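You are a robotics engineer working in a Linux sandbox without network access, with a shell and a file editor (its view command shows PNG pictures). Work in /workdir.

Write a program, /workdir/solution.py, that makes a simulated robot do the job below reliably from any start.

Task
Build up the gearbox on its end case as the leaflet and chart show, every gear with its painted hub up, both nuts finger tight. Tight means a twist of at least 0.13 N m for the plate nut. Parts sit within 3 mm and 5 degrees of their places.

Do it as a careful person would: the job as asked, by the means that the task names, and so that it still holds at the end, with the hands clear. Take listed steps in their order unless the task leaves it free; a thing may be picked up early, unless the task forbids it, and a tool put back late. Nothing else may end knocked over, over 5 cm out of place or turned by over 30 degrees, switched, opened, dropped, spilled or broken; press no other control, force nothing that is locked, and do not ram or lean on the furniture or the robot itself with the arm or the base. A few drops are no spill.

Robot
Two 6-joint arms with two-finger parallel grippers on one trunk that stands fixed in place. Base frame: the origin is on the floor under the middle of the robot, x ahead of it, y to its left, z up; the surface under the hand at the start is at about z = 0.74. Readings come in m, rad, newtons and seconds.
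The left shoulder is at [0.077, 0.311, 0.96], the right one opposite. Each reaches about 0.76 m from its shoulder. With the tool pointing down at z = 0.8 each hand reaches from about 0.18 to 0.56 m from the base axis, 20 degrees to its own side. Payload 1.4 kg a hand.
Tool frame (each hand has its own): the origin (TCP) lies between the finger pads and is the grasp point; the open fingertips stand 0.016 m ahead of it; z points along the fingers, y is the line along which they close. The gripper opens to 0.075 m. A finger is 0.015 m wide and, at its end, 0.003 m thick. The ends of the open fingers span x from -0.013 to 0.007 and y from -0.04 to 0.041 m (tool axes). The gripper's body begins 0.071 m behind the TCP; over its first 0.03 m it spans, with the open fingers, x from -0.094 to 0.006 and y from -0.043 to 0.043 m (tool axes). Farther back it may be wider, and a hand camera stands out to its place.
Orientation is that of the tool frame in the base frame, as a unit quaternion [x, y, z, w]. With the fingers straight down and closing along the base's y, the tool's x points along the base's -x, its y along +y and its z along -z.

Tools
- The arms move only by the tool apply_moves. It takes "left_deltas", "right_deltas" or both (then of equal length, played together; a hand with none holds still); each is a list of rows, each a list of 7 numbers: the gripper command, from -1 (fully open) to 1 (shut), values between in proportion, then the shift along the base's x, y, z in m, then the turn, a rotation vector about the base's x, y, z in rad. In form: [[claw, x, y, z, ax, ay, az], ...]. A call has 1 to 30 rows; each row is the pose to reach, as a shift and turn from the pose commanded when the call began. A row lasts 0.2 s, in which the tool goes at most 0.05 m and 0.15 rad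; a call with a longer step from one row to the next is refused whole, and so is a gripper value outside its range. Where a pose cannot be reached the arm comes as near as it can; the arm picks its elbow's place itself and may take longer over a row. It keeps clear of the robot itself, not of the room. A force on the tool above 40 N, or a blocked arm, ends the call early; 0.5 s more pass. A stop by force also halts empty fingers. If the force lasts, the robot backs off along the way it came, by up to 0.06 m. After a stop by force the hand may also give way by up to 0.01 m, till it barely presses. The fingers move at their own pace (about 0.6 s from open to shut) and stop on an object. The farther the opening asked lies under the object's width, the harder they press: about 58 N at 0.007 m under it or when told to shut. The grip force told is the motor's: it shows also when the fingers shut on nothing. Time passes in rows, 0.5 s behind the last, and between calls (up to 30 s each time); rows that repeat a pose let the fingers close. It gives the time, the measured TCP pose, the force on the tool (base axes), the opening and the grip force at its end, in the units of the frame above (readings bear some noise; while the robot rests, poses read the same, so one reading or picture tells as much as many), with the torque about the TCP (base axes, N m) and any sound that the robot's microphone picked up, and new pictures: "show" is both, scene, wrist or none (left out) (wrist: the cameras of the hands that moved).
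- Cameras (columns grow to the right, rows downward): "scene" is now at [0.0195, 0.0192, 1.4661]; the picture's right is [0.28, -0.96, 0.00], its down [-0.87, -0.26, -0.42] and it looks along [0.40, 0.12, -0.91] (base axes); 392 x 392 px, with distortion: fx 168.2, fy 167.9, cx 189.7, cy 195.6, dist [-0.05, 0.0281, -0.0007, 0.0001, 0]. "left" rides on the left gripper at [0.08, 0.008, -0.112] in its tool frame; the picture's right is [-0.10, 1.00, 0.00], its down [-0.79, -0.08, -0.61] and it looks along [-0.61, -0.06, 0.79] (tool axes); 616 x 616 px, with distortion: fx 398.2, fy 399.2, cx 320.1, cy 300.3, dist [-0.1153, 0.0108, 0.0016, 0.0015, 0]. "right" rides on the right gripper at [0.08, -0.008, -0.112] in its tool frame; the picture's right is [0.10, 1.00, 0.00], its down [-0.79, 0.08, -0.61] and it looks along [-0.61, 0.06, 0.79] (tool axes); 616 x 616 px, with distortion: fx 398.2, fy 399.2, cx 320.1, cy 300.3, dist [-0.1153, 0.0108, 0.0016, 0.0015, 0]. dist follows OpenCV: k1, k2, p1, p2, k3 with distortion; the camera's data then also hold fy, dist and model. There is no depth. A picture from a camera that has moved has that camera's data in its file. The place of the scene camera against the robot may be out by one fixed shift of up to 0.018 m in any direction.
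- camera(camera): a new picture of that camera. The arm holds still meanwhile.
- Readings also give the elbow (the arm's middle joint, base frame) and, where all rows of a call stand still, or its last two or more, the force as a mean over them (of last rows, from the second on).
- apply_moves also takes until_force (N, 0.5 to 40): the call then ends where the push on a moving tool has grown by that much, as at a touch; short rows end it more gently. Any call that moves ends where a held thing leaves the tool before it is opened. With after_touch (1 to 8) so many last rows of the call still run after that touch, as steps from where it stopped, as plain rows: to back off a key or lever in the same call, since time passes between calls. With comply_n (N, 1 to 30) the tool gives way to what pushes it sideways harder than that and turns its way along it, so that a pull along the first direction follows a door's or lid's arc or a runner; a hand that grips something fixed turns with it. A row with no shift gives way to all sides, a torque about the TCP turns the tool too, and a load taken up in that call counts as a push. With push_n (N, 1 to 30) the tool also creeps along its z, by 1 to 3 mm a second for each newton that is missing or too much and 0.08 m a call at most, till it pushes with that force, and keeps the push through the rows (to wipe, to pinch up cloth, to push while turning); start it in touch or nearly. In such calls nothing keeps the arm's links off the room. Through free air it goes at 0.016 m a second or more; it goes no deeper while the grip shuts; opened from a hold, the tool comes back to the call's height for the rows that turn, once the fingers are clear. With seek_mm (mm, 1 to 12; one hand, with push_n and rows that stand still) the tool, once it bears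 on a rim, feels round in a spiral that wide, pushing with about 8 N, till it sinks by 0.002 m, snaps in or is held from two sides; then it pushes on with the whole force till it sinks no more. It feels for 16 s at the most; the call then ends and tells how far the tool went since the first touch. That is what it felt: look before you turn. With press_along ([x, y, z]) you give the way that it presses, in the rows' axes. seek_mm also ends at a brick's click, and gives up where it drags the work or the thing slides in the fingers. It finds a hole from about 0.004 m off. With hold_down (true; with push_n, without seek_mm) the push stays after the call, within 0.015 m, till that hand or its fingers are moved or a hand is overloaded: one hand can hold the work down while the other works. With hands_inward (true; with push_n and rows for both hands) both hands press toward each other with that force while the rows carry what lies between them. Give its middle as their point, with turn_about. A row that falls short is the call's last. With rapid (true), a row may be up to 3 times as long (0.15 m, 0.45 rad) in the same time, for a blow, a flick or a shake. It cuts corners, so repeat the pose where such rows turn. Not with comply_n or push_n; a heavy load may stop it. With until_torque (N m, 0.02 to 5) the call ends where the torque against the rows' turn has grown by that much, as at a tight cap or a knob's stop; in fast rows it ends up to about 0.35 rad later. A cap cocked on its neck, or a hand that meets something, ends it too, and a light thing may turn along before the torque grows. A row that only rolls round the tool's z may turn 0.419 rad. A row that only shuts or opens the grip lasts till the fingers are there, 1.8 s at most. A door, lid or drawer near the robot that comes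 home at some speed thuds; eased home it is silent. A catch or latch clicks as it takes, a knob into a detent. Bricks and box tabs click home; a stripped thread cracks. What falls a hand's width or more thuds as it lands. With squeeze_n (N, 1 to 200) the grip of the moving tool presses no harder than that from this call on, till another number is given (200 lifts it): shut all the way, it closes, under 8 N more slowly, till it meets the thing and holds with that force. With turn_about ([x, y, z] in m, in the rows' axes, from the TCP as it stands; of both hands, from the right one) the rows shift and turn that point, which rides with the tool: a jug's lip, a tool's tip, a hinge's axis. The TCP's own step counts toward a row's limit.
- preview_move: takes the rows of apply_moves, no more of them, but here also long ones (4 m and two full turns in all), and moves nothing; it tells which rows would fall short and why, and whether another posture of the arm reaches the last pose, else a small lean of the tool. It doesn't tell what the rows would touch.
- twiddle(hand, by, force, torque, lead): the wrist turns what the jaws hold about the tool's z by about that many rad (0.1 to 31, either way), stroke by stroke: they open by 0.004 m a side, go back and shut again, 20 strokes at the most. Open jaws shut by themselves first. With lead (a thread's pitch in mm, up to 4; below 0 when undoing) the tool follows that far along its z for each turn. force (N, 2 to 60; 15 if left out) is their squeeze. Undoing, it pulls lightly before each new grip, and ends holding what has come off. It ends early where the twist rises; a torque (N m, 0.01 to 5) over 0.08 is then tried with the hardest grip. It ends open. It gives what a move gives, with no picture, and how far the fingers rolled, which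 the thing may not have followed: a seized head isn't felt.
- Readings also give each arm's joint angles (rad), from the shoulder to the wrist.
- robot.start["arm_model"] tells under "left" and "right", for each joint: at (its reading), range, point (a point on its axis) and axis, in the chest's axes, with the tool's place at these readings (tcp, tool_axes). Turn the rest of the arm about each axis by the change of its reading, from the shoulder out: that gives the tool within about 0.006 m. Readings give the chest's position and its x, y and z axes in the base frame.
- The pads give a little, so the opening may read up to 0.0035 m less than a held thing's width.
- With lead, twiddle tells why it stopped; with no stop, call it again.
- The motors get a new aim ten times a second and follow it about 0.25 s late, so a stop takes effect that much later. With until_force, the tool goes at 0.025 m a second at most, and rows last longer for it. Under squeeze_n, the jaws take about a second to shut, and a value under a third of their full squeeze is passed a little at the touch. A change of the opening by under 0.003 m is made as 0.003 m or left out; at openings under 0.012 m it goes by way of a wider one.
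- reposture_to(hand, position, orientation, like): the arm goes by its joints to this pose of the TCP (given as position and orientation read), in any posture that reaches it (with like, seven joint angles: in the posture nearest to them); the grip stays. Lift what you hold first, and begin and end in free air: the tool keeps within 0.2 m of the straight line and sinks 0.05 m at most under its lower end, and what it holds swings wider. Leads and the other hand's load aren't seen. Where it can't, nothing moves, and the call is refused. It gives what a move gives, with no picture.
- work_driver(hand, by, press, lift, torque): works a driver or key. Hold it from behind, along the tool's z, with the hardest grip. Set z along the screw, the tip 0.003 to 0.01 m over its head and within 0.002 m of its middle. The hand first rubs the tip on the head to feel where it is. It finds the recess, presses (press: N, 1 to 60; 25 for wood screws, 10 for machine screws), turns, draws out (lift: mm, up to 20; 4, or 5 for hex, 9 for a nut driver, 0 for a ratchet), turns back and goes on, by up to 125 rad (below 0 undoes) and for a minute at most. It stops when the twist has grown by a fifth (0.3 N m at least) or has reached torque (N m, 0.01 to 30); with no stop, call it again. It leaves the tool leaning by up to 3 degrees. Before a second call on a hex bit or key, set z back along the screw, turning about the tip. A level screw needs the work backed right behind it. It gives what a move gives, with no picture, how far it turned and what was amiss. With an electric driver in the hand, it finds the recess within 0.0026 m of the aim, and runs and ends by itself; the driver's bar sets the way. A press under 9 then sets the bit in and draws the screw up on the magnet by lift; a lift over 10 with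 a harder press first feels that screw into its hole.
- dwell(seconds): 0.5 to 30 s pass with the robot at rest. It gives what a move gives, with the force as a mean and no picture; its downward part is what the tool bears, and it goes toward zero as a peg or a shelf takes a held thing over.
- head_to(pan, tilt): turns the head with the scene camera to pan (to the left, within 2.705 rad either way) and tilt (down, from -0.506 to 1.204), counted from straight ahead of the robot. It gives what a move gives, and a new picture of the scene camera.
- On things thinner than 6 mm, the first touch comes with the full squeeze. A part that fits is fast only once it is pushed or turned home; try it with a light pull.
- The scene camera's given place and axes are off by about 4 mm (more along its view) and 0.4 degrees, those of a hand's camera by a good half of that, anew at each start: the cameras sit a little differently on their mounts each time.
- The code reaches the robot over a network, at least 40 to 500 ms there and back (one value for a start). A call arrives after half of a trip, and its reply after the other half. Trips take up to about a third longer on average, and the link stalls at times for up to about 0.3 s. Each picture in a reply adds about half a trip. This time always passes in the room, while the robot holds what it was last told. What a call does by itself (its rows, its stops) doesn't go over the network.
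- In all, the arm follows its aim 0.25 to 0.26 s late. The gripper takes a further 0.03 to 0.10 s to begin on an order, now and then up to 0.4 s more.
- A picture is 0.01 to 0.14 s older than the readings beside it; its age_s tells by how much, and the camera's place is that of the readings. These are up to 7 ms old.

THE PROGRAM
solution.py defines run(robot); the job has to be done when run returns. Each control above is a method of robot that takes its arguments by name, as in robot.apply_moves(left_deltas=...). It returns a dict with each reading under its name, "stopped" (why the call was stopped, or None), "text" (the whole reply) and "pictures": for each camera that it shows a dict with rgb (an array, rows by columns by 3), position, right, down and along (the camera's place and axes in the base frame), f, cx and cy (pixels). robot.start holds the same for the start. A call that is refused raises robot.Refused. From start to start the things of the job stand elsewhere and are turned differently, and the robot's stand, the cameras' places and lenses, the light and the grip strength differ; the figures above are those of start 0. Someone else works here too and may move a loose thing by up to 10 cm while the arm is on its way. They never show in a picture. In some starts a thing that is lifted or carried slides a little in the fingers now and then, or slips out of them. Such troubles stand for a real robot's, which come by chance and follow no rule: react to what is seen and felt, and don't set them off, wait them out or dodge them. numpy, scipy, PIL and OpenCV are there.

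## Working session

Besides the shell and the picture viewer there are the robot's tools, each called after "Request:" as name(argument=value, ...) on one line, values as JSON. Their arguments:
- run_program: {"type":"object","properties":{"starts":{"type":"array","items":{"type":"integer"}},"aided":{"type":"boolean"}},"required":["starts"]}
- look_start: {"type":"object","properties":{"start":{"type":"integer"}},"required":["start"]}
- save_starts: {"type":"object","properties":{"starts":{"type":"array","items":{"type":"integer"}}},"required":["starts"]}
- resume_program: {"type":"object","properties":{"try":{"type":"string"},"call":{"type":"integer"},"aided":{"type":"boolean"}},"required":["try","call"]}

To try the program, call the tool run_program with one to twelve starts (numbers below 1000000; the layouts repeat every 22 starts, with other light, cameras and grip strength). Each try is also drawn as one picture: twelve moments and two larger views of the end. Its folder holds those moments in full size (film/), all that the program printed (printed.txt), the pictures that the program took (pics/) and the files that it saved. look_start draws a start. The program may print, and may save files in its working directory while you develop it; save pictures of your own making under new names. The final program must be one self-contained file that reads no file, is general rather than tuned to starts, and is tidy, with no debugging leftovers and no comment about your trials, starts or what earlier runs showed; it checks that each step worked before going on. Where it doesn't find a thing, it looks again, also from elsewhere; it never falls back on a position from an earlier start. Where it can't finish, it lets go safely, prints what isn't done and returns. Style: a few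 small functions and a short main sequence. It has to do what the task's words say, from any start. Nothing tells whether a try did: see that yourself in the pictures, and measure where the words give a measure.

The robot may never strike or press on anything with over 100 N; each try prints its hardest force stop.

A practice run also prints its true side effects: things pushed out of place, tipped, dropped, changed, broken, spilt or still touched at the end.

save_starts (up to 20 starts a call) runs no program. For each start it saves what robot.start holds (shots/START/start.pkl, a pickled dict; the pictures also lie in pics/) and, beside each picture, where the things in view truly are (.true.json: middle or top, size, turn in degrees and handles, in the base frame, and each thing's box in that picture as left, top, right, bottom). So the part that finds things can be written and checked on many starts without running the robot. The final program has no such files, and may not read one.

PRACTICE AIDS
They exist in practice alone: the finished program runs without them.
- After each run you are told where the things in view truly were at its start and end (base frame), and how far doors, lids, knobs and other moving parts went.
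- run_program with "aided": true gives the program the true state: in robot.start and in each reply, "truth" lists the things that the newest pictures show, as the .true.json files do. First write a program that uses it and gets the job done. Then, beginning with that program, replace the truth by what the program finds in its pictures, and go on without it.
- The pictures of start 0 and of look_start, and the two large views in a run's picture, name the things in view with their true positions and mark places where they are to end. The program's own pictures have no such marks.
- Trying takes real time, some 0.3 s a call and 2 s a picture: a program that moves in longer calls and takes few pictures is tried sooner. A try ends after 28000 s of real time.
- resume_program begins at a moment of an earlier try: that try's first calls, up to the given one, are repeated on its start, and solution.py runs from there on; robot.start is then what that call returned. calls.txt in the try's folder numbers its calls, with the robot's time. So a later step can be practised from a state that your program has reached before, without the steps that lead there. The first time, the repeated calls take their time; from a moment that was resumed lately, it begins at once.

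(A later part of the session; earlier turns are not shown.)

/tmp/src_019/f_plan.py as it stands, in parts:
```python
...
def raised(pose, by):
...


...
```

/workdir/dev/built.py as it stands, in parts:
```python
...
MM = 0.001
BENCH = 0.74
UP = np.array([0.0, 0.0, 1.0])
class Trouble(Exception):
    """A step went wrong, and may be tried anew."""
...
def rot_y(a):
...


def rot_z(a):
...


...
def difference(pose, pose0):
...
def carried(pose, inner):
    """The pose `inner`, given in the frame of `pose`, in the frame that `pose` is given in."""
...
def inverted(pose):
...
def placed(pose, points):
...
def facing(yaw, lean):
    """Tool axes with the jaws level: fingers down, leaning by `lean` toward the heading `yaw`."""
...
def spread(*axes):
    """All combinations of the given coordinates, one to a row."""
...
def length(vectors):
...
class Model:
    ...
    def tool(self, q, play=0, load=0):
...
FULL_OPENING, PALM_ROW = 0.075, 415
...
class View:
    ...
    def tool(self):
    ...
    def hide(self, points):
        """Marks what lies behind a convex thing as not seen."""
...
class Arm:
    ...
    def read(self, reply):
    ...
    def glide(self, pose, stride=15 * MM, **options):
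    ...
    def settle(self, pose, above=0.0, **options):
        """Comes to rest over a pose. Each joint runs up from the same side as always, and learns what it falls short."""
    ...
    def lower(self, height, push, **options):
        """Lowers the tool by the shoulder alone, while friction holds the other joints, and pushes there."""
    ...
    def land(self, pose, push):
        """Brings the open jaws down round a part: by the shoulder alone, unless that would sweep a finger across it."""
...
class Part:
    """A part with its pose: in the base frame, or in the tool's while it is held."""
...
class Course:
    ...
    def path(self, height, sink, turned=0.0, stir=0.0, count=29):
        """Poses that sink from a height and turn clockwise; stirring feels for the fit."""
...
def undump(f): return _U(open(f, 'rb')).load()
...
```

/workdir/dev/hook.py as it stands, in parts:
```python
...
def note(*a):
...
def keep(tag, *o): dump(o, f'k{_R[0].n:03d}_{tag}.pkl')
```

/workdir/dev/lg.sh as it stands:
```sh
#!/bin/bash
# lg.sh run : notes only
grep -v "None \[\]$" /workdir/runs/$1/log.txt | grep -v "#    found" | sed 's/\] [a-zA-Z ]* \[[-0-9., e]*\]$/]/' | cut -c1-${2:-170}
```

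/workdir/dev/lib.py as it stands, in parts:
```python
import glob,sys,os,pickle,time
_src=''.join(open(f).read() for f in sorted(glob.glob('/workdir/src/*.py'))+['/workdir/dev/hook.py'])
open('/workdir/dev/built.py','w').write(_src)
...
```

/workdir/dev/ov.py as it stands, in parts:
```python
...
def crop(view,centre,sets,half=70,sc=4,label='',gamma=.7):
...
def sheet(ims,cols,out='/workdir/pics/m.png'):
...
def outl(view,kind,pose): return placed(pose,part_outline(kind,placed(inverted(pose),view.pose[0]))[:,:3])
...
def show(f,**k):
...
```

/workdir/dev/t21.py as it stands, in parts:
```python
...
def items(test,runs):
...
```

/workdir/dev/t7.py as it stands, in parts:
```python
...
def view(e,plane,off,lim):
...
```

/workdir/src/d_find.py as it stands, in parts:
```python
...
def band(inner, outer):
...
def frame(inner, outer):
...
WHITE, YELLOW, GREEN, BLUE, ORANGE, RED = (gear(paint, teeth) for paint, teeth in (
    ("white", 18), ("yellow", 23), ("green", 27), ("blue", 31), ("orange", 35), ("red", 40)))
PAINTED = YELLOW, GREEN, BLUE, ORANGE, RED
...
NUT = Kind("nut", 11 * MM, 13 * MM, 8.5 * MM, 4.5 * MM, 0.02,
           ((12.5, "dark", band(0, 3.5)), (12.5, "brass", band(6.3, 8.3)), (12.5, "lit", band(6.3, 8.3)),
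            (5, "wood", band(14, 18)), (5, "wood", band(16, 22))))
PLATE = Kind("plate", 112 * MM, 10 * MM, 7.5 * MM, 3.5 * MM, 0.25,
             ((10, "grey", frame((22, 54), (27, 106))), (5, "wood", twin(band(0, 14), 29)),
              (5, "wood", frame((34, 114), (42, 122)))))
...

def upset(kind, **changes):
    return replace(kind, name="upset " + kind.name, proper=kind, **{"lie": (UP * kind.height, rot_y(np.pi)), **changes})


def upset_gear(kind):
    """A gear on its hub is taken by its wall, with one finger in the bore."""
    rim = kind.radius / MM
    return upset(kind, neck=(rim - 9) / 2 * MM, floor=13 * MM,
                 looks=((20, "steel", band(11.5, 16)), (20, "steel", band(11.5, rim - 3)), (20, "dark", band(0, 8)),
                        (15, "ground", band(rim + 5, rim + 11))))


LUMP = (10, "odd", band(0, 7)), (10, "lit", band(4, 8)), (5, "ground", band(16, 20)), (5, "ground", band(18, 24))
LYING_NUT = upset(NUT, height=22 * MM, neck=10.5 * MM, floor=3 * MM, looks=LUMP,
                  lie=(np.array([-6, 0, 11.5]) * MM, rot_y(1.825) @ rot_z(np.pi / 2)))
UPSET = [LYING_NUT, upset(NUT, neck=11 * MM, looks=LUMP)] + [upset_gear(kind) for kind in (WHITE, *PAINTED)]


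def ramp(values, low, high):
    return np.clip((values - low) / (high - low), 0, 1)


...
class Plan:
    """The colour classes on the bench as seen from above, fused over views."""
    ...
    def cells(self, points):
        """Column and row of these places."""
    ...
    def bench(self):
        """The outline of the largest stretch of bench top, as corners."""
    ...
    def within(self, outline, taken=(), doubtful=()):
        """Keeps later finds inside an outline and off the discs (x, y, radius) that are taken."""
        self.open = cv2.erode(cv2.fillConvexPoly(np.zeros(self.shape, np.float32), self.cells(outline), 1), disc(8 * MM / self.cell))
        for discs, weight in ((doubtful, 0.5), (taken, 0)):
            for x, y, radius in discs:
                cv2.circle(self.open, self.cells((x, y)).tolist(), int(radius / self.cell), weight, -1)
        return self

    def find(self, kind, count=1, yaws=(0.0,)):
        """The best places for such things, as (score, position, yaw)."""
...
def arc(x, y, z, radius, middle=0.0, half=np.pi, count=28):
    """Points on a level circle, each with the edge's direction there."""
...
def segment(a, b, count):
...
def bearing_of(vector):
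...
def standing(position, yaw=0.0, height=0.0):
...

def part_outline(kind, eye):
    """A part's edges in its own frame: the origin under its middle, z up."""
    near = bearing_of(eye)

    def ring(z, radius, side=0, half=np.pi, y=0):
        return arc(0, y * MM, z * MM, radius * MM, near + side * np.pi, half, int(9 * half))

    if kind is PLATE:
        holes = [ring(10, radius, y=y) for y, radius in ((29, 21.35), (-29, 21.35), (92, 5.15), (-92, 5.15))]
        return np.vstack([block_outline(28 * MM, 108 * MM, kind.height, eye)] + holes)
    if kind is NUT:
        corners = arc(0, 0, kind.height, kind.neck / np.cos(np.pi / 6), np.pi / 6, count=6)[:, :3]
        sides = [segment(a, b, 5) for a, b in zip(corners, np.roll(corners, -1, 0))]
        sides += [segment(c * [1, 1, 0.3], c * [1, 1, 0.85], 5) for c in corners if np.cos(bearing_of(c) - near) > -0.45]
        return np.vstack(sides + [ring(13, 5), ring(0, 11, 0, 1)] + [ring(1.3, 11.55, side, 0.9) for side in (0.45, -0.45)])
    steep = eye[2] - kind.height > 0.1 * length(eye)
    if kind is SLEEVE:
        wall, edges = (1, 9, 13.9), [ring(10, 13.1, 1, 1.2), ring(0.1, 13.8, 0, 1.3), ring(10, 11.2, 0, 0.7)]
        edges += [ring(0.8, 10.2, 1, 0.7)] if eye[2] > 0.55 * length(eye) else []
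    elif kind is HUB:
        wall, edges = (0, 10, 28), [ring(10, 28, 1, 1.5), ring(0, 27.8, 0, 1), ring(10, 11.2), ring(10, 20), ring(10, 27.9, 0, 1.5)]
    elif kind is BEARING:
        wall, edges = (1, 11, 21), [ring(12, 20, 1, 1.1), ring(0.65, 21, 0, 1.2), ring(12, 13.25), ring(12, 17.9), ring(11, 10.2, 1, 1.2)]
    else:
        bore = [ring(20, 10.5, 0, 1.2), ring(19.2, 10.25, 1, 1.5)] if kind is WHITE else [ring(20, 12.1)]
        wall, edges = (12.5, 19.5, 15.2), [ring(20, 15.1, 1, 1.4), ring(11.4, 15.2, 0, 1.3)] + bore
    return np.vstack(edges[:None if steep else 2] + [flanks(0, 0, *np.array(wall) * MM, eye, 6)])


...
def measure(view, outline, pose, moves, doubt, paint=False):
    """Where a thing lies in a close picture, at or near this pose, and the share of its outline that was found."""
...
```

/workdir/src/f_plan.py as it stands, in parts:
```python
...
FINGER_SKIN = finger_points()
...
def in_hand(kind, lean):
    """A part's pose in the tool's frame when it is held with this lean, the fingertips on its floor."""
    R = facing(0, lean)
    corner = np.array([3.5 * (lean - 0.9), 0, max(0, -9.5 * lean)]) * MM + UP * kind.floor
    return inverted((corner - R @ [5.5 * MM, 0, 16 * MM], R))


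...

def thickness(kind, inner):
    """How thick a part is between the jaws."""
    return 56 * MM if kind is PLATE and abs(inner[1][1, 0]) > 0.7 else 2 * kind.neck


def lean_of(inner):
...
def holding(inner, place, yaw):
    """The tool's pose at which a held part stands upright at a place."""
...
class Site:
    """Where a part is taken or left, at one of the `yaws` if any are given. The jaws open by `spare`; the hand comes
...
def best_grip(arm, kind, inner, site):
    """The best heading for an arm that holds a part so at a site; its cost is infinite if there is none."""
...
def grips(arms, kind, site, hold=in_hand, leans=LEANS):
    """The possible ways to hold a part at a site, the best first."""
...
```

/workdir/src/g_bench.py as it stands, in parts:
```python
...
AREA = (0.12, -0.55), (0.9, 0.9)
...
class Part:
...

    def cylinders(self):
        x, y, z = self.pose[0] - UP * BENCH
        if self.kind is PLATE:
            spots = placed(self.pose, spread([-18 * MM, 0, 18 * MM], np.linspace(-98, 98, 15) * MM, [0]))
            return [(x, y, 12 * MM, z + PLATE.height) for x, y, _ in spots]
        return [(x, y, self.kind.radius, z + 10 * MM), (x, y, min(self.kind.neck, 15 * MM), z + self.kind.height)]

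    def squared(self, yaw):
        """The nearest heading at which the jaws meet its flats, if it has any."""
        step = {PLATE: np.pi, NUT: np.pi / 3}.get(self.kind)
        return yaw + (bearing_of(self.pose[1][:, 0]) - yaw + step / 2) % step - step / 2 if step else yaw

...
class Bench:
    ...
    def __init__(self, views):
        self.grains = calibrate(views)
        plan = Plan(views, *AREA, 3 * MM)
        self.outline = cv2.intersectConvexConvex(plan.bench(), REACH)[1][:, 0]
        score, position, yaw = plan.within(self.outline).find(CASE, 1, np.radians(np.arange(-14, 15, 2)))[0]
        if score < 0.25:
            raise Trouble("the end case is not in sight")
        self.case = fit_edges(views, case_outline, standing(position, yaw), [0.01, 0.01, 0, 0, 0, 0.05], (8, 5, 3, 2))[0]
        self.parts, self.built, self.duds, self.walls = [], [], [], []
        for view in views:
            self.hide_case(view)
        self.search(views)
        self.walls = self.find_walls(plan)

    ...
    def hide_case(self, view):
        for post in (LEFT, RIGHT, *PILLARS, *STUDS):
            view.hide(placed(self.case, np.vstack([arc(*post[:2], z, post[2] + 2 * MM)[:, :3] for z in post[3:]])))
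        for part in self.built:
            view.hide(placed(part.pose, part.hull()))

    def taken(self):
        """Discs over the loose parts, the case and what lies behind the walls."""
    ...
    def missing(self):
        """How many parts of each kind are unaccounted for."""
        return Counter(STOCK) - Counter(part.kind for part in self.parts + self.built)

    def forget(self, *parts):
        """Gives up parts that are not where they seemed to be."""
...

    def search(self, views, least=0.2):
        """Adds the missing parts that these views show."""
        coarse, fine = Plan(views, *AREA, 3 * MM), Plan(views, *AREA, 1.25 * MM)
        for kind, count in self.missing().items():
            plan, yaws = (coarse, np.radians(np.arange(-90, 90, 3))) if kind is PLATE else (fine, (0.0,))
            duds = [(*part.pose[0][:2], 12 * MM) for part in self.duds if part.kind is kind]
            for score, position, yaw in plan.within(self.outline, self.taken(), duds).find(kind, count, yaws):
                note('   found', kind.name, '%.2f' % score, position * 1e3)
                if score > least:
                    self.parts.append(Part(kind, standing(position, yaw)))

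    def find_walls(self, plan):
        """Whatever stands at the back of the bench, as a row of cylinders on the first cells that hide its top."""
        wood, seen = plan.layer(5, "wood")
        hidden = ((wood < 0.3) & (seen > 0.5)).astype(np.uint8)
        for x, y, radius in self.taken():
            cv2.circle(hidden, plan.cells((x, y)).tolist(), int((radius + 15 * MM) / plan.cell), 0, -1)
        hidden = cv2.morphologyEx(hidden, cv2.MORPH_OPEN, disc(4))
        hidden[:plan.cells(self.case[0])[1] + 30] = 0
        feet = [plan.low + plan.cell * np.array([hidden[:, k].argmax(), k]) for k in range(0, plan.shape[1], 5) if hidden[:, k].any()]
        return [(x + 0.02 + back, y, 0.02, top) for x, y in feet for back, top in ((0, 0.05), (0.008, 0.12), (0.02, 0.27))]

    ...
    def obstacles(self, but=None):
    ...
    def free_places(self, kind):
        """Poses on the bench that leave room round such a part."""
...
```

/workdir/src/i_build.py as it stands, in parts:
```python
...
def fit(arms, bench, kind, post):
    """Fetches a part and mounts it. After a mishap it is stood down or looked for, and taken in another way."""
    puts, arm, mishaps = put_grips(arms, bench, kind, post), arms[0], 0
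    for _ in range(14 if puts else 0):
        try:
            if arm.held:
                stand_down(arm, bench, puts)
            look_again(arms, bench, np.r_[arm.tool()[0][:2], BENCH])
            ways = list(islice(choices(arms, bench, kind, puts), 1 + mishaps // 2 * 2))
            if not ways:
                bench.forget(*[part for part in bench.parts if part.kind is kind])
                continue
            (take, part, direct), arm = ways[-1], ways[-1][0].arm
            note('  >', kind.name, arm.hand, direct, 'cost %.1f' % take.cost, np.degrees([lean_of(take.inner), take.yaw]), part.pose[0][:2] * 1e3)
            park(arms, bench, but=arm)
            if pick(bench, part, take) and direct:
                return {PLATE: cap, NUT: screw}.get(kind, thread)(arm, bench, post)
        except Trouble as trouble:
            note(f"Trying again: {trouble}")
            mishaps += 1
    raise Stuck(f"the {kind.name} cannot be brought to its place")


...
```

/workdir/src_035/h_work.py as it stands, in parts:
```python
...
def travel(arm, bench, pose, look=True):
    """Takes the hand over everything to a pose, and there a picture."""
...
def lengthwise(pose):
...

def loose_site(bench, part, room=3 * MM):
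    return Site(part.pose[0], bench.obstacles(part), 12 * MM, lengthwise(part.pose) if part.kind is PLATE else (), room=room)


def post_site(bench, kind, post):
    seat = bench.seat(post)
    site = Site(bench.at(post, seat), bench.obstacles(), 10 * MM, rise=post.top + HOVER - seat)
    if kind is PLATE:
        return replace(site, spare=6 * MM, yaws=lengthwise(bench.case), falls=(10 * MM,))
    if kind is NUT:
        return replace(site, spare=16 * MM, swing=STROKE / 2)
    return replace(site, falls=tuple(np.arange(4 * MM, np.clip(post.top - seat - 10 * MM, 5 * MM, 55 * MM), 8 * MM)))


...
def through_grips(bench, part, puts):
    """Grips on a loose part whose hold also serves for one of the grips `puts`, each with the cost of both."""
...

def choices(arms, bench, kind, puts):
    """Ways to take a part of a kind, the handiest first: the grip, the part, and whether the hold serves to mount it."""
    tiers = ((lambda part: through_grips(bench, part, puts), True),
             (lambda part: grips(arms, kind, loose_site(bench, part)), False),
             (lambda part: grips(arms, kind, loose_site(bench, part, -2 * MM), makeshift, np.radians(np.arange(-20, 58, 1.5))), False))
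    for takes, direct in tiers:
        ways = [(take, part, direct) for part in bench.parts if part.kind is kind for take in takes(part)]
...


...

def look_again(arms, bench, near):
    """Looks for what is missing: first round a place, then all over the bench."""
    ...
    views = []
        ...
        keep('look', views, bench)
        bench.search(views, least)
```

View /workdir/pics/m.png

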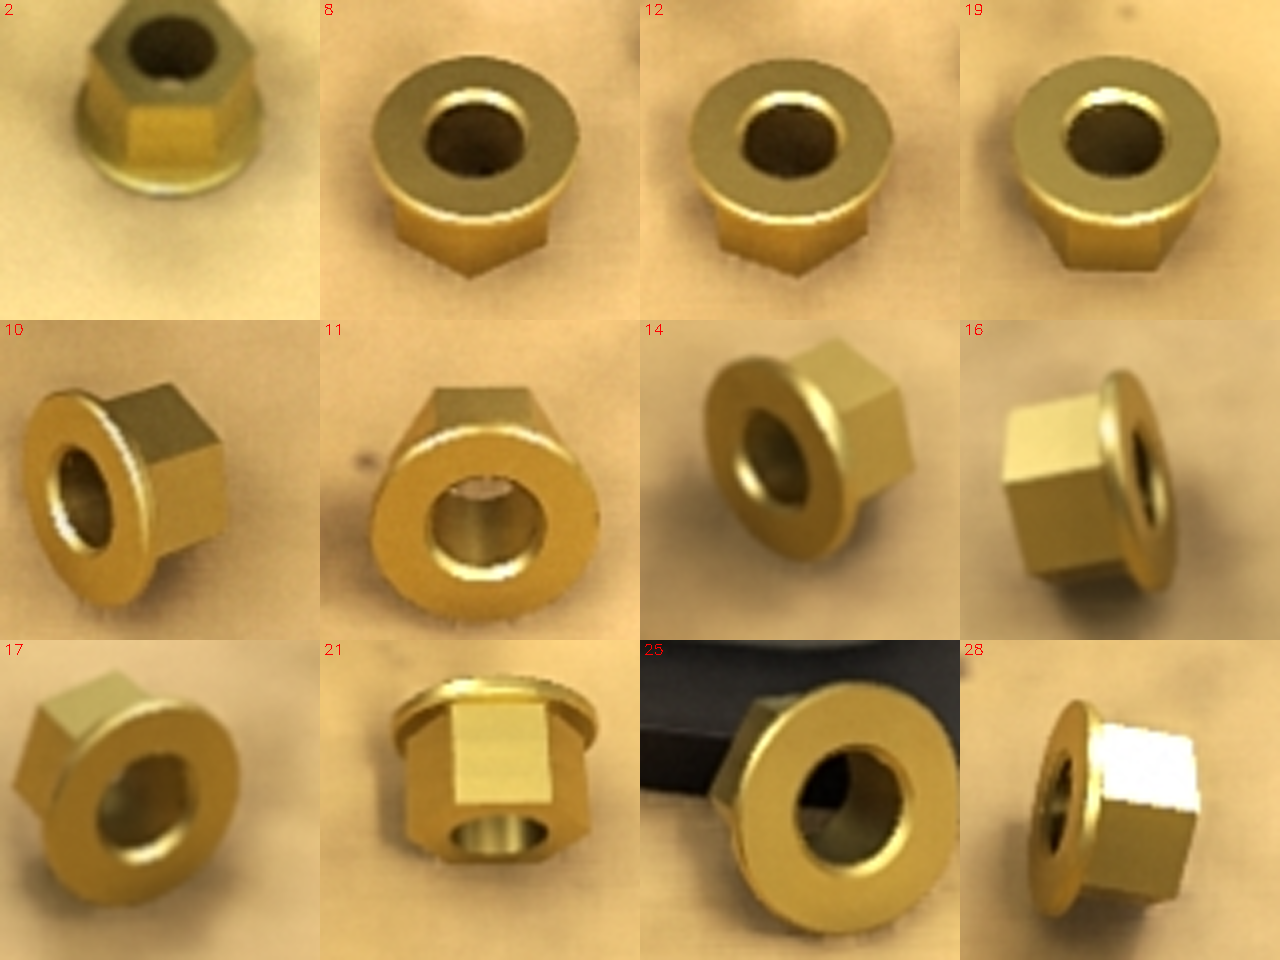

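```bash
cd /workdir && cp -r src src_038 && python - <<'E'
import re
f='src/d_find.py'; s=open(f).read()
s=s.replace('''def part_outline(kind, eye):
    """A part's edges in its own frame: the origin under its middle, z up."""
    near = bearing_of(eye)
''','''def fallen_nut_outline(eye):
    """The nut's edges that it does not itself hide from an eye on any side."""
    corners = arc(0, 0, NUT.height, NUT.neck / np.cos(np.pi / 6), np.pi / 6, count=6)[:, :3]
    edges = [segment(a, b, 5) for a, b in zip(corners, np.roll(corners, -1, 0))] + [segment(c * [1, 1, 0.25], c, 5) for c in corners]
    edges = np.vstack(edges + [arc(0, 0, z * MM, radius * MM, count=int(3.5 * radius)) for z, radius in ((13, 5), (0.2, 5.4), (1.2, 11.5))])
    way = eye - edges[:, :3]
    sight = (edges[:, None, :3] + (way / length(way)[:, None])[:, None] * np.arange(1, 24)[:, None] * MM) / MM
    core = abs(sight @ arc(0, 0, 0, 1, count=6)[:3, :3].T).max(2) < 8.2
    solid = (sight[..., 2] > 0.3) & (sight[..., 2] < np.where(core, 12.7, 2.2)) & (length(sight[..., :2]) < 10.5)
    return edges[~solid.any(1)]


def part_outline(kind, eye):
    """A part's edges in its own frame: the origin under its middle, z up."""
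    near = bearing_of(eye)
''')
s=s.replace('''    if kind is PLATE:
        holes = [ring''','''    if kind.proper is NUT:
        edges = fallen_nut_outline(placed(inverted(kind.lie), eye))
        return np.c_[placed(kind.lie, edges[:, :3]), edges[:, 3:] @ kind.lie[1].T]
    if kind.proper:
        return np.vstack([ring(20, 10.7, 0, 1.5), ring(19.4, 10.3, 1, 1.5)])
    if kind is PLATE:
        holes = [ring''')
open(f,'w').write(s)
E
cat > dev/t47.py <<'E'
import sys; sys.path.insert(0,'/workdir/dev')
from ov import *
D=undump('dev/drops.pkl')
truth={**{i:0 for i in (2,3,4,5,6,7,18,23,24)},**{i:1 for i in (8,9,12,13,19,20)},**{i:2 for i in (10,11,14,15,16,17,21,22,25,26,27,28,29)}}
def lies(view,at):
    level = spread(*[np.arange(-16, 17) * MM] * 2, [0], [0], [0], np.radians(np.arange(-30, 30, 6)))
    out=[]
    for kind,yaw in [(NUT,0),(UPSET[1],0)]+[(LYING_NUT,y) for y in np.radians(np.arange(0,360,30))]:
        mv=level if kind is not LYING_NUT else level[abs(level[:,5])<.25]
        p=Part(kind,standing(at,yaw)); pose,share=p.measure(view,p.pose,mv,[3*MM,3*MM,1.5*MM,0,0,.05]); out.append((share,kind,pose))
    return out[0],out[1],max(out[2:],key=lambda o:o[0])
if __name__=='__main__':
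    ims=[]
    for i,(n,v,at) in enumerate(D):
        t=time.time(); o=lies(v,at); b=int(np.argmax([x[0] for x in o]))
        print(i,truth.get(i),b,np.array([x[0] for x in o]),(o[b][2][0]-np.r_[at,.74])*1e3,'%.1fs'%(time.time()-t))
        ims.append(crop(v,o[b][2][0]+UP*.008,[(outl(v,o[b][1],o[b][2]),(255,0,255))],half=38,sc=3,label='%d'%i,gamma=1))
    sheet(ims,6)
E
python dev/t47.py
```

```text
0 None 2 [0.   0.   0.03] [ 0.26 -1.92 -0.03] 1.6s
1 None 0 [0. 0. 0.] [0. 0. 0.] 1.5s
2 0 0 [0.85 0.18 0.31] [ 9.26  9.31 -1.74] 1.5s
3 0 0 [0.84 0.28 0.37] [10.64  2.23  0.35] 1.5s
4 0 0 [0.9  0.33 0.52] [ 3.85  7.43 -0.18] 1.4s
5 0 0 [0.92 0.18 0.35] [ 4.27  7.69 -0.52] 1.5s
6 0 0 [0.89 0.49 0.52] [-0.39  0.5   0.56] 1.6s
7 0 0 [0.9  0.24 0.3 ] [-0.18  0.02  0.23] 1.6s
8 1 1 [0.32 0.66 0.5 ] [ 0.07  1.31 -1.2 ] 1.6s
9 1 1 [0.32 0.82 0.38] [-1.57 -0.92  1.76] 2.0s
10 2 2 [0.2  0.26 0.79] [-3.27 -5.06  2.41] 2.3s
11 2 2 [0.41 0.53 0.7 ] [-4.69 -3.89  1.77] 1.8s
12 1 1 [0.31 0.74 0.41] [-0.36  0.96 -1.32] 1.7s
13 1 1 [0.33 0.76 0.41] [-1.93 -1.36  1.93] 1.9s
14 2 2 [0.21 0.26 0.71] [ 1.23 -1.38  2.13] 1.7s
15 2 2 [0.2  0.4  0.62] [2.31 0.07 1.41] 1.7s
16 2 2 [0.23 0.18 0.68] [3.84 3.01 1.44] 1.7s
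17 2 2 [0.2  0.18 0.67] [2.79 2.55 0.84] 1.7s
18 0 0 [0.82 0.19 0.4 ] [ 8.8  -8.4  -0.26] 1.7s
19 1 1 [0.27 0.72 0.48] [-0.01 -1.27  0.9 ] 1.6s
20 1 1 [0.45 0.73 0.53] [-0.68 -1.23  1.07] 1.6s
21 2 2 [0.23 0.32 0.78] [ 2.04  2.82 -2.21] 1.6s
22 2 2 [0.25 0.19 0.69] [0.8  0.61 1.04] 1.6s
23 0 0 [0.89 0.28 0.5 ] [-1.51  1.46  1.98] 1.7s
24 0 0 [0.84 0.3  0.52] [-0.36  0.05  0.39] 1.7s
25 2 2 [0.37 0.26 0.66] [ 3.64 -3.43  0.38] 1.6s
26 2 2 [0.35 0.22 0.66] [-1.87 -0.58 -1.4 ] 1.6s
27 2 2 [0.42 0.55 0.76] [-5.   -1.67  2.21] 1.8s
28 2 2 [0.25 0.16 0.67] [-4.46  1.85  0.99] 1.8s
29 2 2 [0.25 0.21 0.71] [-4.77  1.06  1.39] 1.8s
```

View /workdir/pics/m.png

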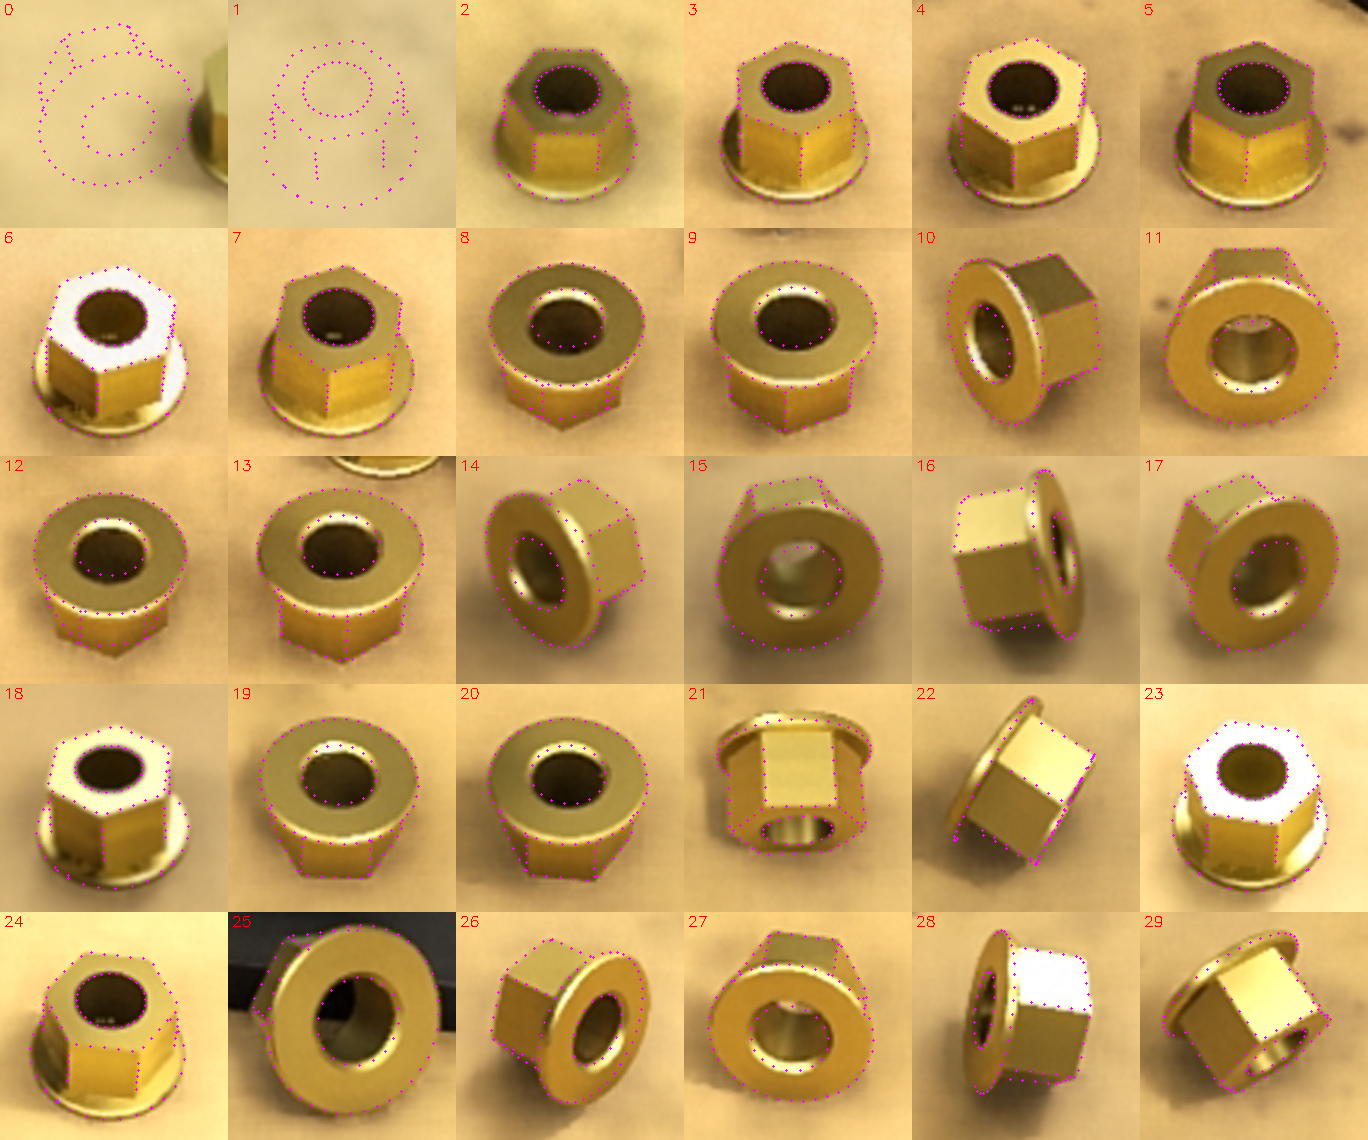

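```bash
cd /workdir && dev/lg.sh 036_start37 150 | awk '/left the tool/{n++} n>=4' | sed -n 1,60p
```

```text
189 549.8 apply_moves {'left_deltas': 19, 'show': 'none'} stopped in row 6 (left hand): the held thing left the tool; the commanded pose is now the me
# Trying again: the yellow gear slipped out
#    loc 356 [-0.5  1.3  0.3  1.2  1.7  4.5]
#    loc 251 [ 0.5 -0.4  0.3  1.1 -2.2 -2.5]
#    loc 353 [ 0.9 -0.2  0.7  1.7 -2.9 -0.5]
#    loc 384 [ 0.2 -0.3  0.3 -0.9 -2.5  1.3]
#    loc 298 [ 0.  -0.5 -0.1 -1.6  0.3 -0.6]
#    loc 446 [-0.1 -0.5  0.2  0.5 -0.1 -1.2]
#    loc 297 [-1.6  1.   0.3  1.7  1.7  3.8]
#    loc 434 [-0.2 -0.3 -0.  -1.4  2.  -1.7]
#    loc 399 [-0.7  1.  -0.3  1.4  2.3  1.9]
#    loc 301 [-0.6  0.8 -0.3  1.1  1.8  1.2]
#    loc 355 [-0.  -0.8  0.  -1.  -0.4 -1.8]
#    loc 409 [-0.1  0.3 -0.1  1.3  0.4  0.8]
#    loc 233 [ 1.3  0.1  0.8  1.  -6.1 -0.2]
#    loc 302 [-0.7 -0.9 -0.2 -3.5  3.5 -0.5]
#    loc 410 [ 0.5  0.1 -0.   0.1 -1.6 -0.6]
#    loc 235 [ 0.6  1.3  0.8  3.6 -4.8  2.5]
#   > yellow gear left False cost 2.2 [ 22.  -84.9] [307.1 322.1]
#    loc 6 [-0.6 -0.6  0.1 -1.8  2.1  0.5]
#    see 1.00 [ 1.2  1.6  7.4 -0.  -0.   0.2]
#    landed [-3.2  1.4 -1.2  5.  12.2  3.2]
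#    down [-2.8  1.5 -1.2  5.4 10.3  3.2] width 37.5 [-1.2, 1.2, 8.5]
# Trying again: the yellow gear was not gripped well
#    loc 274 [ 0.2  0.8  0.1  2.  -1.   1.5]
#    loc 402 [ 0.  -0.1 -0.2  0.7 -0.1 -2. ]
#    loc 380 [-0.1 -0.  -0.4 -1.5  0.6  0.9]
#    loc 437 [ 0.3 -0.5 -0.2 -1.   0.2 -1.8]
#    loc 307 [-0.5  0.   0.  -0.2  1.7 -1.3]
#    loc 294 [-0.2 -1.  -0.9 -2.9  2.9 -0.9]
#    loc 430 [ 0.1  0.3  0.1  0.5 -0.9  0.2]
#    loc 431 [-0.3  0.2 -0.2 -1.1 -0.5  3. ]
#    loc 303 [ 0.1 -0.1  0.1 -0.4 -1.  -1.7]
#    loc 350 [ 0.1  0.3  0.3  0.1 -1.1  1.3]
#    loc 383 [ 0.2 -0.2 -0.  -0.6 -0.6  0.8]
#    loc 225 [ 0.2 -0.6  0.4 -1.6 -1.7 -1.2]
#    loc 327 [ 0.1  0.1 -0.2 -1.3  0.5  0.2]
#    loc 276 [-0.1 -0.3  0.4 -0.1  0.   0.1]
#    loc 416 [-0.3  0.2 -0.2  0.6  1.7 -0.6]
#    loc 254 [ 0.2  0.3  0.5  1.1 -2.   0.4]
#   > yellow gear left False cost 2.4 [ 13.  -85.1] [308.3 321.2]
#   room 16.54798857535987
#    loc 13 [-0.4  0.3 -0.1  1.   1.1  0.5]
#    see 1.00 [ 0.8  2.1  7.4 -0.  -0.  -0.5]
#    landed [-4.2 -0.  -1.7  0.3 11.5  1.2]
#    down [-4.5  0.4 -1.3  2.7 12.2  3.3] width 37.3 [-1.6, -0.3, 9.3]
# Trying again: the yellow gear was not gripped well
#    loc 278 [ 0.6  0.3  0.4  0.5 -3.2  0.5]
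#    loc 403 [-0.1  0.2  0.1 -0.5  0.5  2.4]
#    loc 366 [ 0.1  0.   0.3  0.4 -1.2 -0. ]
#    loc 438 [ 0.   0.6 -0.3 -0.4  0.3  2. ]
#    loc 314 [-0.5  0.  -0.  -0.6  1.3  0.5]
#    loc 294 [ 0.4 -0.2  0.5  0.9 -2.1 -2. ]
#    loc 413 [ 0.9 -1.6 -0.3 -1.9 -1.  -4.7]
#    loc 443 [ 0.8  0.1  0.3  2.1 -2.1 -4.4]
#    loc 296 [-0.6  0.4 -0.2  0.5  2.5  2.5]
#    loc 346 [ 0.2  0.  -0.  -0.1 -0.4  0.6]
#    loc 397 [ 0.   0.2  0.2  1.8 -0.9 -0.4]
#    loc 237 [-0.3 -0.2 -0.5  0.8  2.3 -1.2]
#    loc 325 [-0.3 -0.7 -0.2  0.   1.2 -3.9]
```

```bash
cd /workdir && python - <<'E'
def sub(f,a,b):
    s=open(f).read(); assert s.count(a)==1,(f,a,s.count(a)); open(f,'w').write(s.replace(a,b))
f='src/d_find.py'
s=open(f).read()
i=s.index('def upset(kind'); j=s.index('def ramp(')
s=s[:i]+'''def upset(kind, **changes):
    return replace(kind, name="upset " + kind.name, proper=kind, **{"lie": (UP * kind.height, rot_y(np.pi)), **changes})


def upset_gear(kind):
    """A gear on its hub is taken by its teeth."""
    rim = kind.radius / MM
    return upset(kind, neck=min(rim - 1, 35) * MM, floor=8 * MM,
                 looks=((20, "steel", band(11.5, 16)), (20, "steel", band(11.5, rim - 3)), (20, "dark", band(0, 8)),
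                        (15, "ground", band(rim + 5, rim + 11))))


LUMP = (10, "odd", band(0, 7)), (10, "lit", band(4, 8)), (5, "ground", band(16, 20)), (5, "ground", band(18, 24))
UPSET_NUT = upset(NUT, neck=11 * MM)
LYING_NUT = replace(NUT, name="lying nut", height=22 * MM, neck=9.5 * MM, floor=3 * MM, looks=LUMP, proper=NUT,
                    lie=(np.array([-7, 0, 11.5]) * MM, rot_y(1.825) @ rot_z(np.pi / 2)))
FALLEN = {NUT: LYING_NUT, **{kind: upset_gear(kind) for kind in (WHITE, *PAINTED)}}


'''+s[j:]
open(f,'w').write(s)
sub(f,'''        for discs, weight in ((doubtful, 0.5), (taken, 0)):
            for x, y, radius in discs:
                cv2.circle(self.open, self.cells((x, y)).tolist(), int(radius / self.cell), weight, -1)
''','''        for x, y, radius in taken:
            cv2.circle(self.open, self.cells((x, y)).tolist(), int(radius / self.cell), 0, -1)
        for place in doubtful:
            self.open *= cv2.circle(np.ones_like(self.open), self.cells(place).tolist(), int(12 * MM / self.cell), 0.5, -1)
''')
sub(f,'''"""Keeps later finds inside an outline and off the discs (x, y, radius) that are taken."""''',
 '''"""Keeps later finds inside an outline and off the discs (x, y, radius) that are taken; doubtful places count less."""''')

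f='src/f_plan.py'
sub(f,'''    """A part's pose in the tool's frame when it is held with this lean, the fingertips on its floor."""
    R = facing(0, lean)
    corner = np.array([3.5 * (lean - 0.9), 0, max(0, -9.5 * lean)]) * MM + UP * kind.floor
''','''    """A part's pose in the tool's frame when it is held with this lean, the fingertips on its floor.
    Teeth that are wider than the jaws open are taken short of the gear's middle."""
    R, short = facing(0, lean), 24 * (kind is FALLEN[RED])
    corner = np.array([3.5 * (lean - 0.9) - short, 0, max(0, -9.5 * lean)]) * MM + UP * kind.floor
''')
sub(f,'''def thickness(kind, inner):''','''def rolled(part):
    """For a held part that had fallen over: how nearly upright a roll of the hand can bring it (1 is fully),
    and the bench under it then, as a pose in the tool's frame."""
    proper = Part(part.kind.proper, carried(part.pose, part.kind.lie))
    axis, leans = proper.pose[1][:, 2], (-0.55, 0.95) if proper.kind is NUT else (-1.03,)
    R = max((facing(0, lean).T for lean in leans), key=lambda R: axis @ R[:, 2])
    hull, axis = placed(proper.pose, proper.hull()) @ R, axis @ R
    floor = min(hull[:, 2].min(), (FINGER_SKIN @ R)[:, 2].min() - 2 * MM)
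    return axis[2], (R @ np.r_[(hull.mean(0) - 0.6 * proper.kind.radius * axis)[:2], floor], R)


def thickness(kind, inner):''')

f='src/g_bench.py'
sub(f,'''        step = {PLATE: np.pi, NUT: np.pi / 3}.get(self.kind)
''','''        step = {PLATE: np.pi, LYING_NUT: np.pi, NUT: np.pi / 3}.get(self.kind)
''')
sub(f,'''    def cylinders(self):
''','''    def sort(self):
        """Its kind, whichever way up it is."""
        return self.kind.proper or self.kind

    def cylinders(self):
''')
sub(f,'''            view.hide(placed(part.pose, part.hull()))
''','''            view.hide(placed(part.pose, np.vstack([part.hull() + off for off in spread(*[(-3 * MM, 3 * MM)] * 3)])))
''')
sub(f,'Counter(part.kind for part in self.parts + self.built)','Counter(part.sort() for part in self.parts + self.built)')
s=open(f).read()
i=s.index('    def search(self'); j=s.index('    def find_walls')
s=s[:i]+'''    def search(self, views, least, fallen=False):
        """Adds the missing parts that these views show."""
        coarse, fine = Plan(views, *AREA, 3 * MM), Plan(views, *AREA, 1.25 * MM)
        for kind, count in self.missing().items():
            plan, yaws = (coarse, np.radians(np.arange(-90, 90, 3))) if kind is PLATE else (fine, (0.0,))
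            plan.within(self.outline, self.taken(), [part.pose[0] for part in self.duds if part.sort() is kind])
            lies = [(kind, 1)] + ([(FALLEN[kind], 0.7)] if fallen and kind in FALLEN else [])
            finds = [(score * trust, Part(lie, standing(*place))) for lie, trust in lies for score, *place in plan.find(lie, count, yaws)]
            for score, part in sorted(finds, key=lambda find: -find[0]):
                note('   found', part.kind.name, '%.2f' % score, part.pose[0] * 1e3)
                if score > least and self.missing()[kind] and all(length(p.pose[0] - part.pose[0]) > 18 * MM for p in self.parts):
                    self.parts.append(part)

'''+s[j:]
s=s.replace("self.search(views)\n","self.search(views, 0.2)\n")
open(f,'w').write(s)

f='src/h_work.py'
s=open(f).read()
i=s.index('def loose_site'); j=s.index('def post_site')
s=s[:i]+'''def loose_site(bench, part, room=3 * MM):
    """Where a part lies; a lying nut is taken across its axis unless there is no room to spare."""
    fixed = part.kind is PLATE or part.kind is LYING_NUT and room > 0
    return Site(part.pose[0], bench.obstacles(part), 12 * MM, lengthwise(part.pose) if fixed else (), room=room)


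'''+s[j:]
i=s.index('def choices('); j=s.index('def look_again')
s=s[:i]+'''def plain_grips(arms, bench, part):
    """Grips on a loose part; on a fallen one they cost the less, the nearer to upright they can roll it."""
    for take in grips(arms, part.kind, loose_site(bench, part)):
        held = Part(part.kind, carried(inverted(holding(take.inner, part.pose[0], take.yaw)), part.pose))
        yield take._replace(cost=take.cost + 12 * (1 - rolled(held)[0])) if part.kind.proper else take


def choices(arms, bench, kind, puts):
    """Ways to take a part of a kind, the handiest first: the grip, the part, and whether the hold serves to mount it."""
    leans = np.radians(np.arange(-20, 58, 1.5))
    tiers = ((lambda part: [] if part.kind.proper else through_grips(bench, part, puts), True),
             (lambda part: plain_grips(arms, bench, part), False),
             (lambda part: grips(arms, part.kind, loose_site(bench, part, -2 * MM), makeshift, leans), False))
    for takes, direct in tiers:
        ways = [(take, part, direct) for part in bench.parts if part.sort() is kind for take in takes(part)]
        yield from sorted(ways, key=lambda way: way[0].cost)


def size_up(view, part):
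    """A loose part as a close picture shows it, or None; a nut may lie on any of its faces."""
    guesses, best = [part], (0.3, None)
    if part.sort() is NUT:
        lies = [(NUT, 0), (UPSET_NUT, 0), *product([LYING_NUT], np.radians(np.arange(0, 360, 30)))]
        guesses = [Part(kind, (part.pose[0], rot_z(yaw))) for kind, yaw in lies]
    for guess in guesses:
        most, step = {NUT: (27, 6), UPSET_NUT: (27, 6), LYING_NUT: (12, 6), PLATE: (3, 1)}.get(guess.kind, (0, 1))
        level = spread(*[np.arange(-16, 17) * MM] * 2, [0], [0], [0], np.radians(np.arange(-most, most + 1, step)))
        moves = level if guess.kind.proper else np.r_[level, level @ block_diag(view.pose[1], np.eye(3)).T]
        pose, share = guess.measure(view, guess.pose, moves, [3 * MM, 3 * MM, 1.5 * MM, 0, 0, 0.05])
        if share > max(best[0], 0.5 if guess.kind.proper else 0):
            best = share, Part(guess.kind, pose)
    note('   see %.2f' % best[0], best[1] and best[1].kind.name, best[1] and difference(best[1].pose, part.pose) * 1e3)
    return best[1]


def inspect(arm, bench, part, grip):
    """Measures a loose part from close by; gives the grip that fits it as it lies, or None if that needs a new plan."""
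    try:
        travel(arm, bench, raised(holding(grip.inner, part.pose[0], grip.yaw), 40 * MM))
        keep('see', arm.view, part)
        seen = size_up(arm.view, part)
        if not seen:
            raise Trouble(f"the {part.kind.name} is not where it seemed to be")
    except Trouble:
        bench.forget(part)
        raise
    as_thought = seen.kind is part.kind and length((seen.pose[0] - part.pose[0])[:2]) < 7 * MM
    part.kind, part.pose = seen.kind, seen.pose
    square = replace(loose_site(bench, part, 0), yaws=(part.squared(grip.yaw),))
    fits = part.sort() is not NUT or best_grip(arm, part.kind, grip.inner, square).cost < np.inf
    if as_thought and not (fits and abs(square.yaws[0] - grip.yaw) > 0.55):
        return grip._replace(yaw=square.yaws[0]) if fits else grip


def grasp(arm, low, width, push):
    """Lands round a part and shuts the jaws; if they catch on what lies under its neck, once more a little higher."""
    for _ in range(4):
        arm.land(low, push)
        note('   landed', difference(arm.tool(), low) * 1e3)
        if abs(arm.tool()[0][2] - low[0][2] - 0.3 * MM) < 2.5 * MM:
            break
    arm.grip(0, squeeze_n=200)
    if arm.opening > width + 4 * MM:
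        arm.grip(width + 12 * MM)
        arm.glide(raised(low, 3 * MM), 1 * MM)
        arm.grip(0)
    note('   down', difference(arm.tool(), low) * 1e3, 'width %.1f' % (arm.opening * 1e3), arm.reply[arm.hand + '_force'])
    return arm.tool()[0][2] - low[0][2]


def pick(bench, part, grip):
    """Takes a loose part, after a close look at it; True if the hold is as deep as it was meant to be."""
    arm, kind, width = grip.arm, part.kind, thickness(part.kind, grip.inner)
    arm.gap = min(width + 12 * MM, FULL_OPENING)
    grip = inspect(arm, bench, part, grip)
    if not grip:
        return False
    high = grasp(arm, holding(grip.inner, part.pose[0], grip.yaw), width, 0.4 if part.sort() in (NUT, PLATE) else 1)
    bench.parts.remove(part)
    if abs(arm.opening - width + 1 * MM) > (7 if kind.proper else 3) * MM or high > 9 * MM:
        arm.grip(width + 12 * MM)
        raise Trouble(f"the {kind.name} was not gripped well")
    position, R = carried(inverted(arm.tool()), part.pose if kind.proper else (part.pose[0], rot_z(part.squared(grip.yaw))))
    arm.held = Part(kind, (position * [1, 0, 1], R))
    return high < 4 * MM


def resting_place(arm, bench, kind, inner, puts):
    """The tool's pose that stands a part on a free place from which one of the grips `puts` can fetch it."""
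    ways, handy = [], [0.38, 0.15 * (puts[0].arm if puts else arm).side, BENCH]
    for pose in sorted(bench.free_places(kind), key=lambda pose: length(pose[0] - handy)):
        leave = best_grip(arm, kind, inner, loose_site(bench, Part(kind, pose)))
        if leave.cost < np.inf:
            fetch = min((take.cost for take in through_grips(bench, Part(kind.proper or kind, pose), puts[:4])), default=99)
            ways.append((leave.cost + fetch, holding(inner, pose[0], leave.yaw)))
            if sum(way[0] < 99 for way in ways) == 8 or len(ways) == 40:
                break
    if not ways:
        raise Trouble(f"there is no place for the {kind.name}")
    return min(ways, key=lambda way: way[0])[1]


def stand_down(arm, bench, puts=()):
    """Stands the held part on the bench; one that had fallen over is rolled so that it settles on its next face."""
    kind, inner, after = arm.held.kind, arm.held.pose, arm.held.kind
    if kind.proper and (kind.proper is NUT or rolled(arm.held)[0] > 0.3):
        inner, after = rolled(arm.held)[1], kind.proper
    low = resting_place(arm, bench, kind, inner, puts)
    note('   stand', after.name, low[0] * 1e3, np.degrees([lean_of(inner), bearing_of(carried(low, inner)[1][:, 0])]))
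    travel(arm, bench, raised(low, 25 * MM), look=False)
    arm.settle(low, 12 * MM)
    arm.lower(low[0][2], 1)
    position, R = carried(arm.tool(), inner)
    bench.parts.append(Part(after, standing(position, bearing_of(R[:, 0]))))
    arm.held = None
    arm.grip(thickness(kind, inner) + 12 * MM)
    arm.glide(raised(low, 30 * MM))


'''+s[j:]
s=s.replace("bench.search(views, least)","bench.search(views, least, fallen=True)")
open(f,'w').write(s)
f='src/i_build.py'
sub(f,"range(14 if puts","range(22 if puts")
sub(f,"if part.kind is kind])","if part.sort() is kind])")
sub('dev/hook.py',"*UPSET]","*FALLEN.values()]")
E
grep -n "FINGER_SKIN =" -B8 src/f_plan.py | head -3; cat dev/t23.py; cat dev/t42.py
```

```text
4-    """Points over one finger's inner and outer face."""
5-    points = []
6-    for z, back in zip(np.linspace(16, -50, 10), (-4, -12, -21, -30, -39, -52, -72, -94, -94, -94)):
import sys; sys.path.insert(0,'/workdir/dev')
from lib import *
for r in sys.argv[1:]:
    arms,bench=undump(f'/workdir/dev/st/{r}.pkl'); bench.built=[]
    t=time.time(); out=[]
    for kind,post in ORDER:
        puts=put_grips(arms,bench,kind,post)
        way=next(choices(arms,bench,kind,puts),None)
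        if way and puts:
            take,part,direct=way
            put=best_grip(take.arm,kind,take.inner,post_site(bench,kind,post)) if direct else puts[0]
            l=np.degrees(lean_of(take.inner))
            if take.cost>3.5 or kind is NUT or not direct or len(puts)<3: out.append('%s %s%.0f%s c%.1f put %s%.0f %.1f n%d'%(kind.name[:6],take.arm.hand[0],l,'' if direct else ' RELAY',take.cost,put.arm.hand[0],np.degrees(lean_of(put.inner)),put.cost,len(puts)))
        else:
            out.append('!!! %s %d'%(kind.name,len(puts))); part=[p for p in bench.parts if p.kind is kind][0]
        bench.parts.remove(part); bench.add(kind,post)
    print(r[-7:],'%.0fs'%(time.time()-t),' | '.join(out),flush=True)
import glob,re,numpy as np,sys,collections
D=collections.defaultdict(list)
for f in sorted(sum([glob.glob(f'/workdir/runs/{r}_*/log.txt') for r in sys.argv[1:]],[])):
    for l in open(f):
        m=re.match(r'#   > (.*?) (left|right) (\w+) cost \S+ \[ *(\S+)',l)
        if m: kind=m.group(1)
        m=re.match(r'#    (see|held|seat) (\S+)',l)
        if m: D[m.group(1),kind].append(float(m.group(2)))
for k in sorted(D): v=np.sort(D[k]); print(k,len(v),v[:6],np.percentile(v,[25,50]))
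```

```bash
cd /workdir && python - <<'E'
def sub(f,a,b):
    s=open(f).read(); assert s.count(a)==1,(f,a,s.count(a)); open(f,'w').write(s.replace(a,b))
sub('src/h_work.py','''    square = replace(loose_site(bench, part, 0), yaws=(part.squared(grip.yaw),))
    fits = part.sort() is not NUT or best_grip(arm, part.kind, grip.inner, square).cost < np.inf
    if as_thought and not (fits and abs(square.yaws[0] - grip.yaw) > 0.55):
        return grip._replace(yaw=square.yaws[0]) if fits else grip
''','''    yaw = part.squared(grip.yaw)
    square = replace(loose_site(bench, part, 0), yaws=(yaw,))
    if part.sort() is NUT and (abs(yaw - grip.yaw) > 0.55 or best_grip(arm, part.kind, grip.inner, square).cost == np.inf):
        yaw = grip.yaw
    return grip._replace(yaw=yaw) if as_thought else None
''')
E
cat > dev/t48.py <<'E'
import sys; sys.path.insert(0,'/workdir/dev')
from ov import *
import built,glob,collections
C=collections.Counter()
for f in sorted(glob.glob('runs/03[256]_*/k*_see.pkl')):
    v,p=undump(f)
    if p.kind is NUT:
        s=size_up(v,p); C[s and s.kind.name]+=1
        if not s or s.kind is not NUT: print(f,s and s.kind.name)
print(C)
E
python dev/t48.py
```

```text
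runs/032_start18/k506_see.pkl None
runs/035_start23/k506_see.pkl None
runs/035_start23/k576_see.pkl None
runs/035_start23/k645_see.pkl None
runs/035_start23/k667_see.pkl None
runs/035_start23/k715_see.pkl None
Counter({'nut': 68, None: 6})
```

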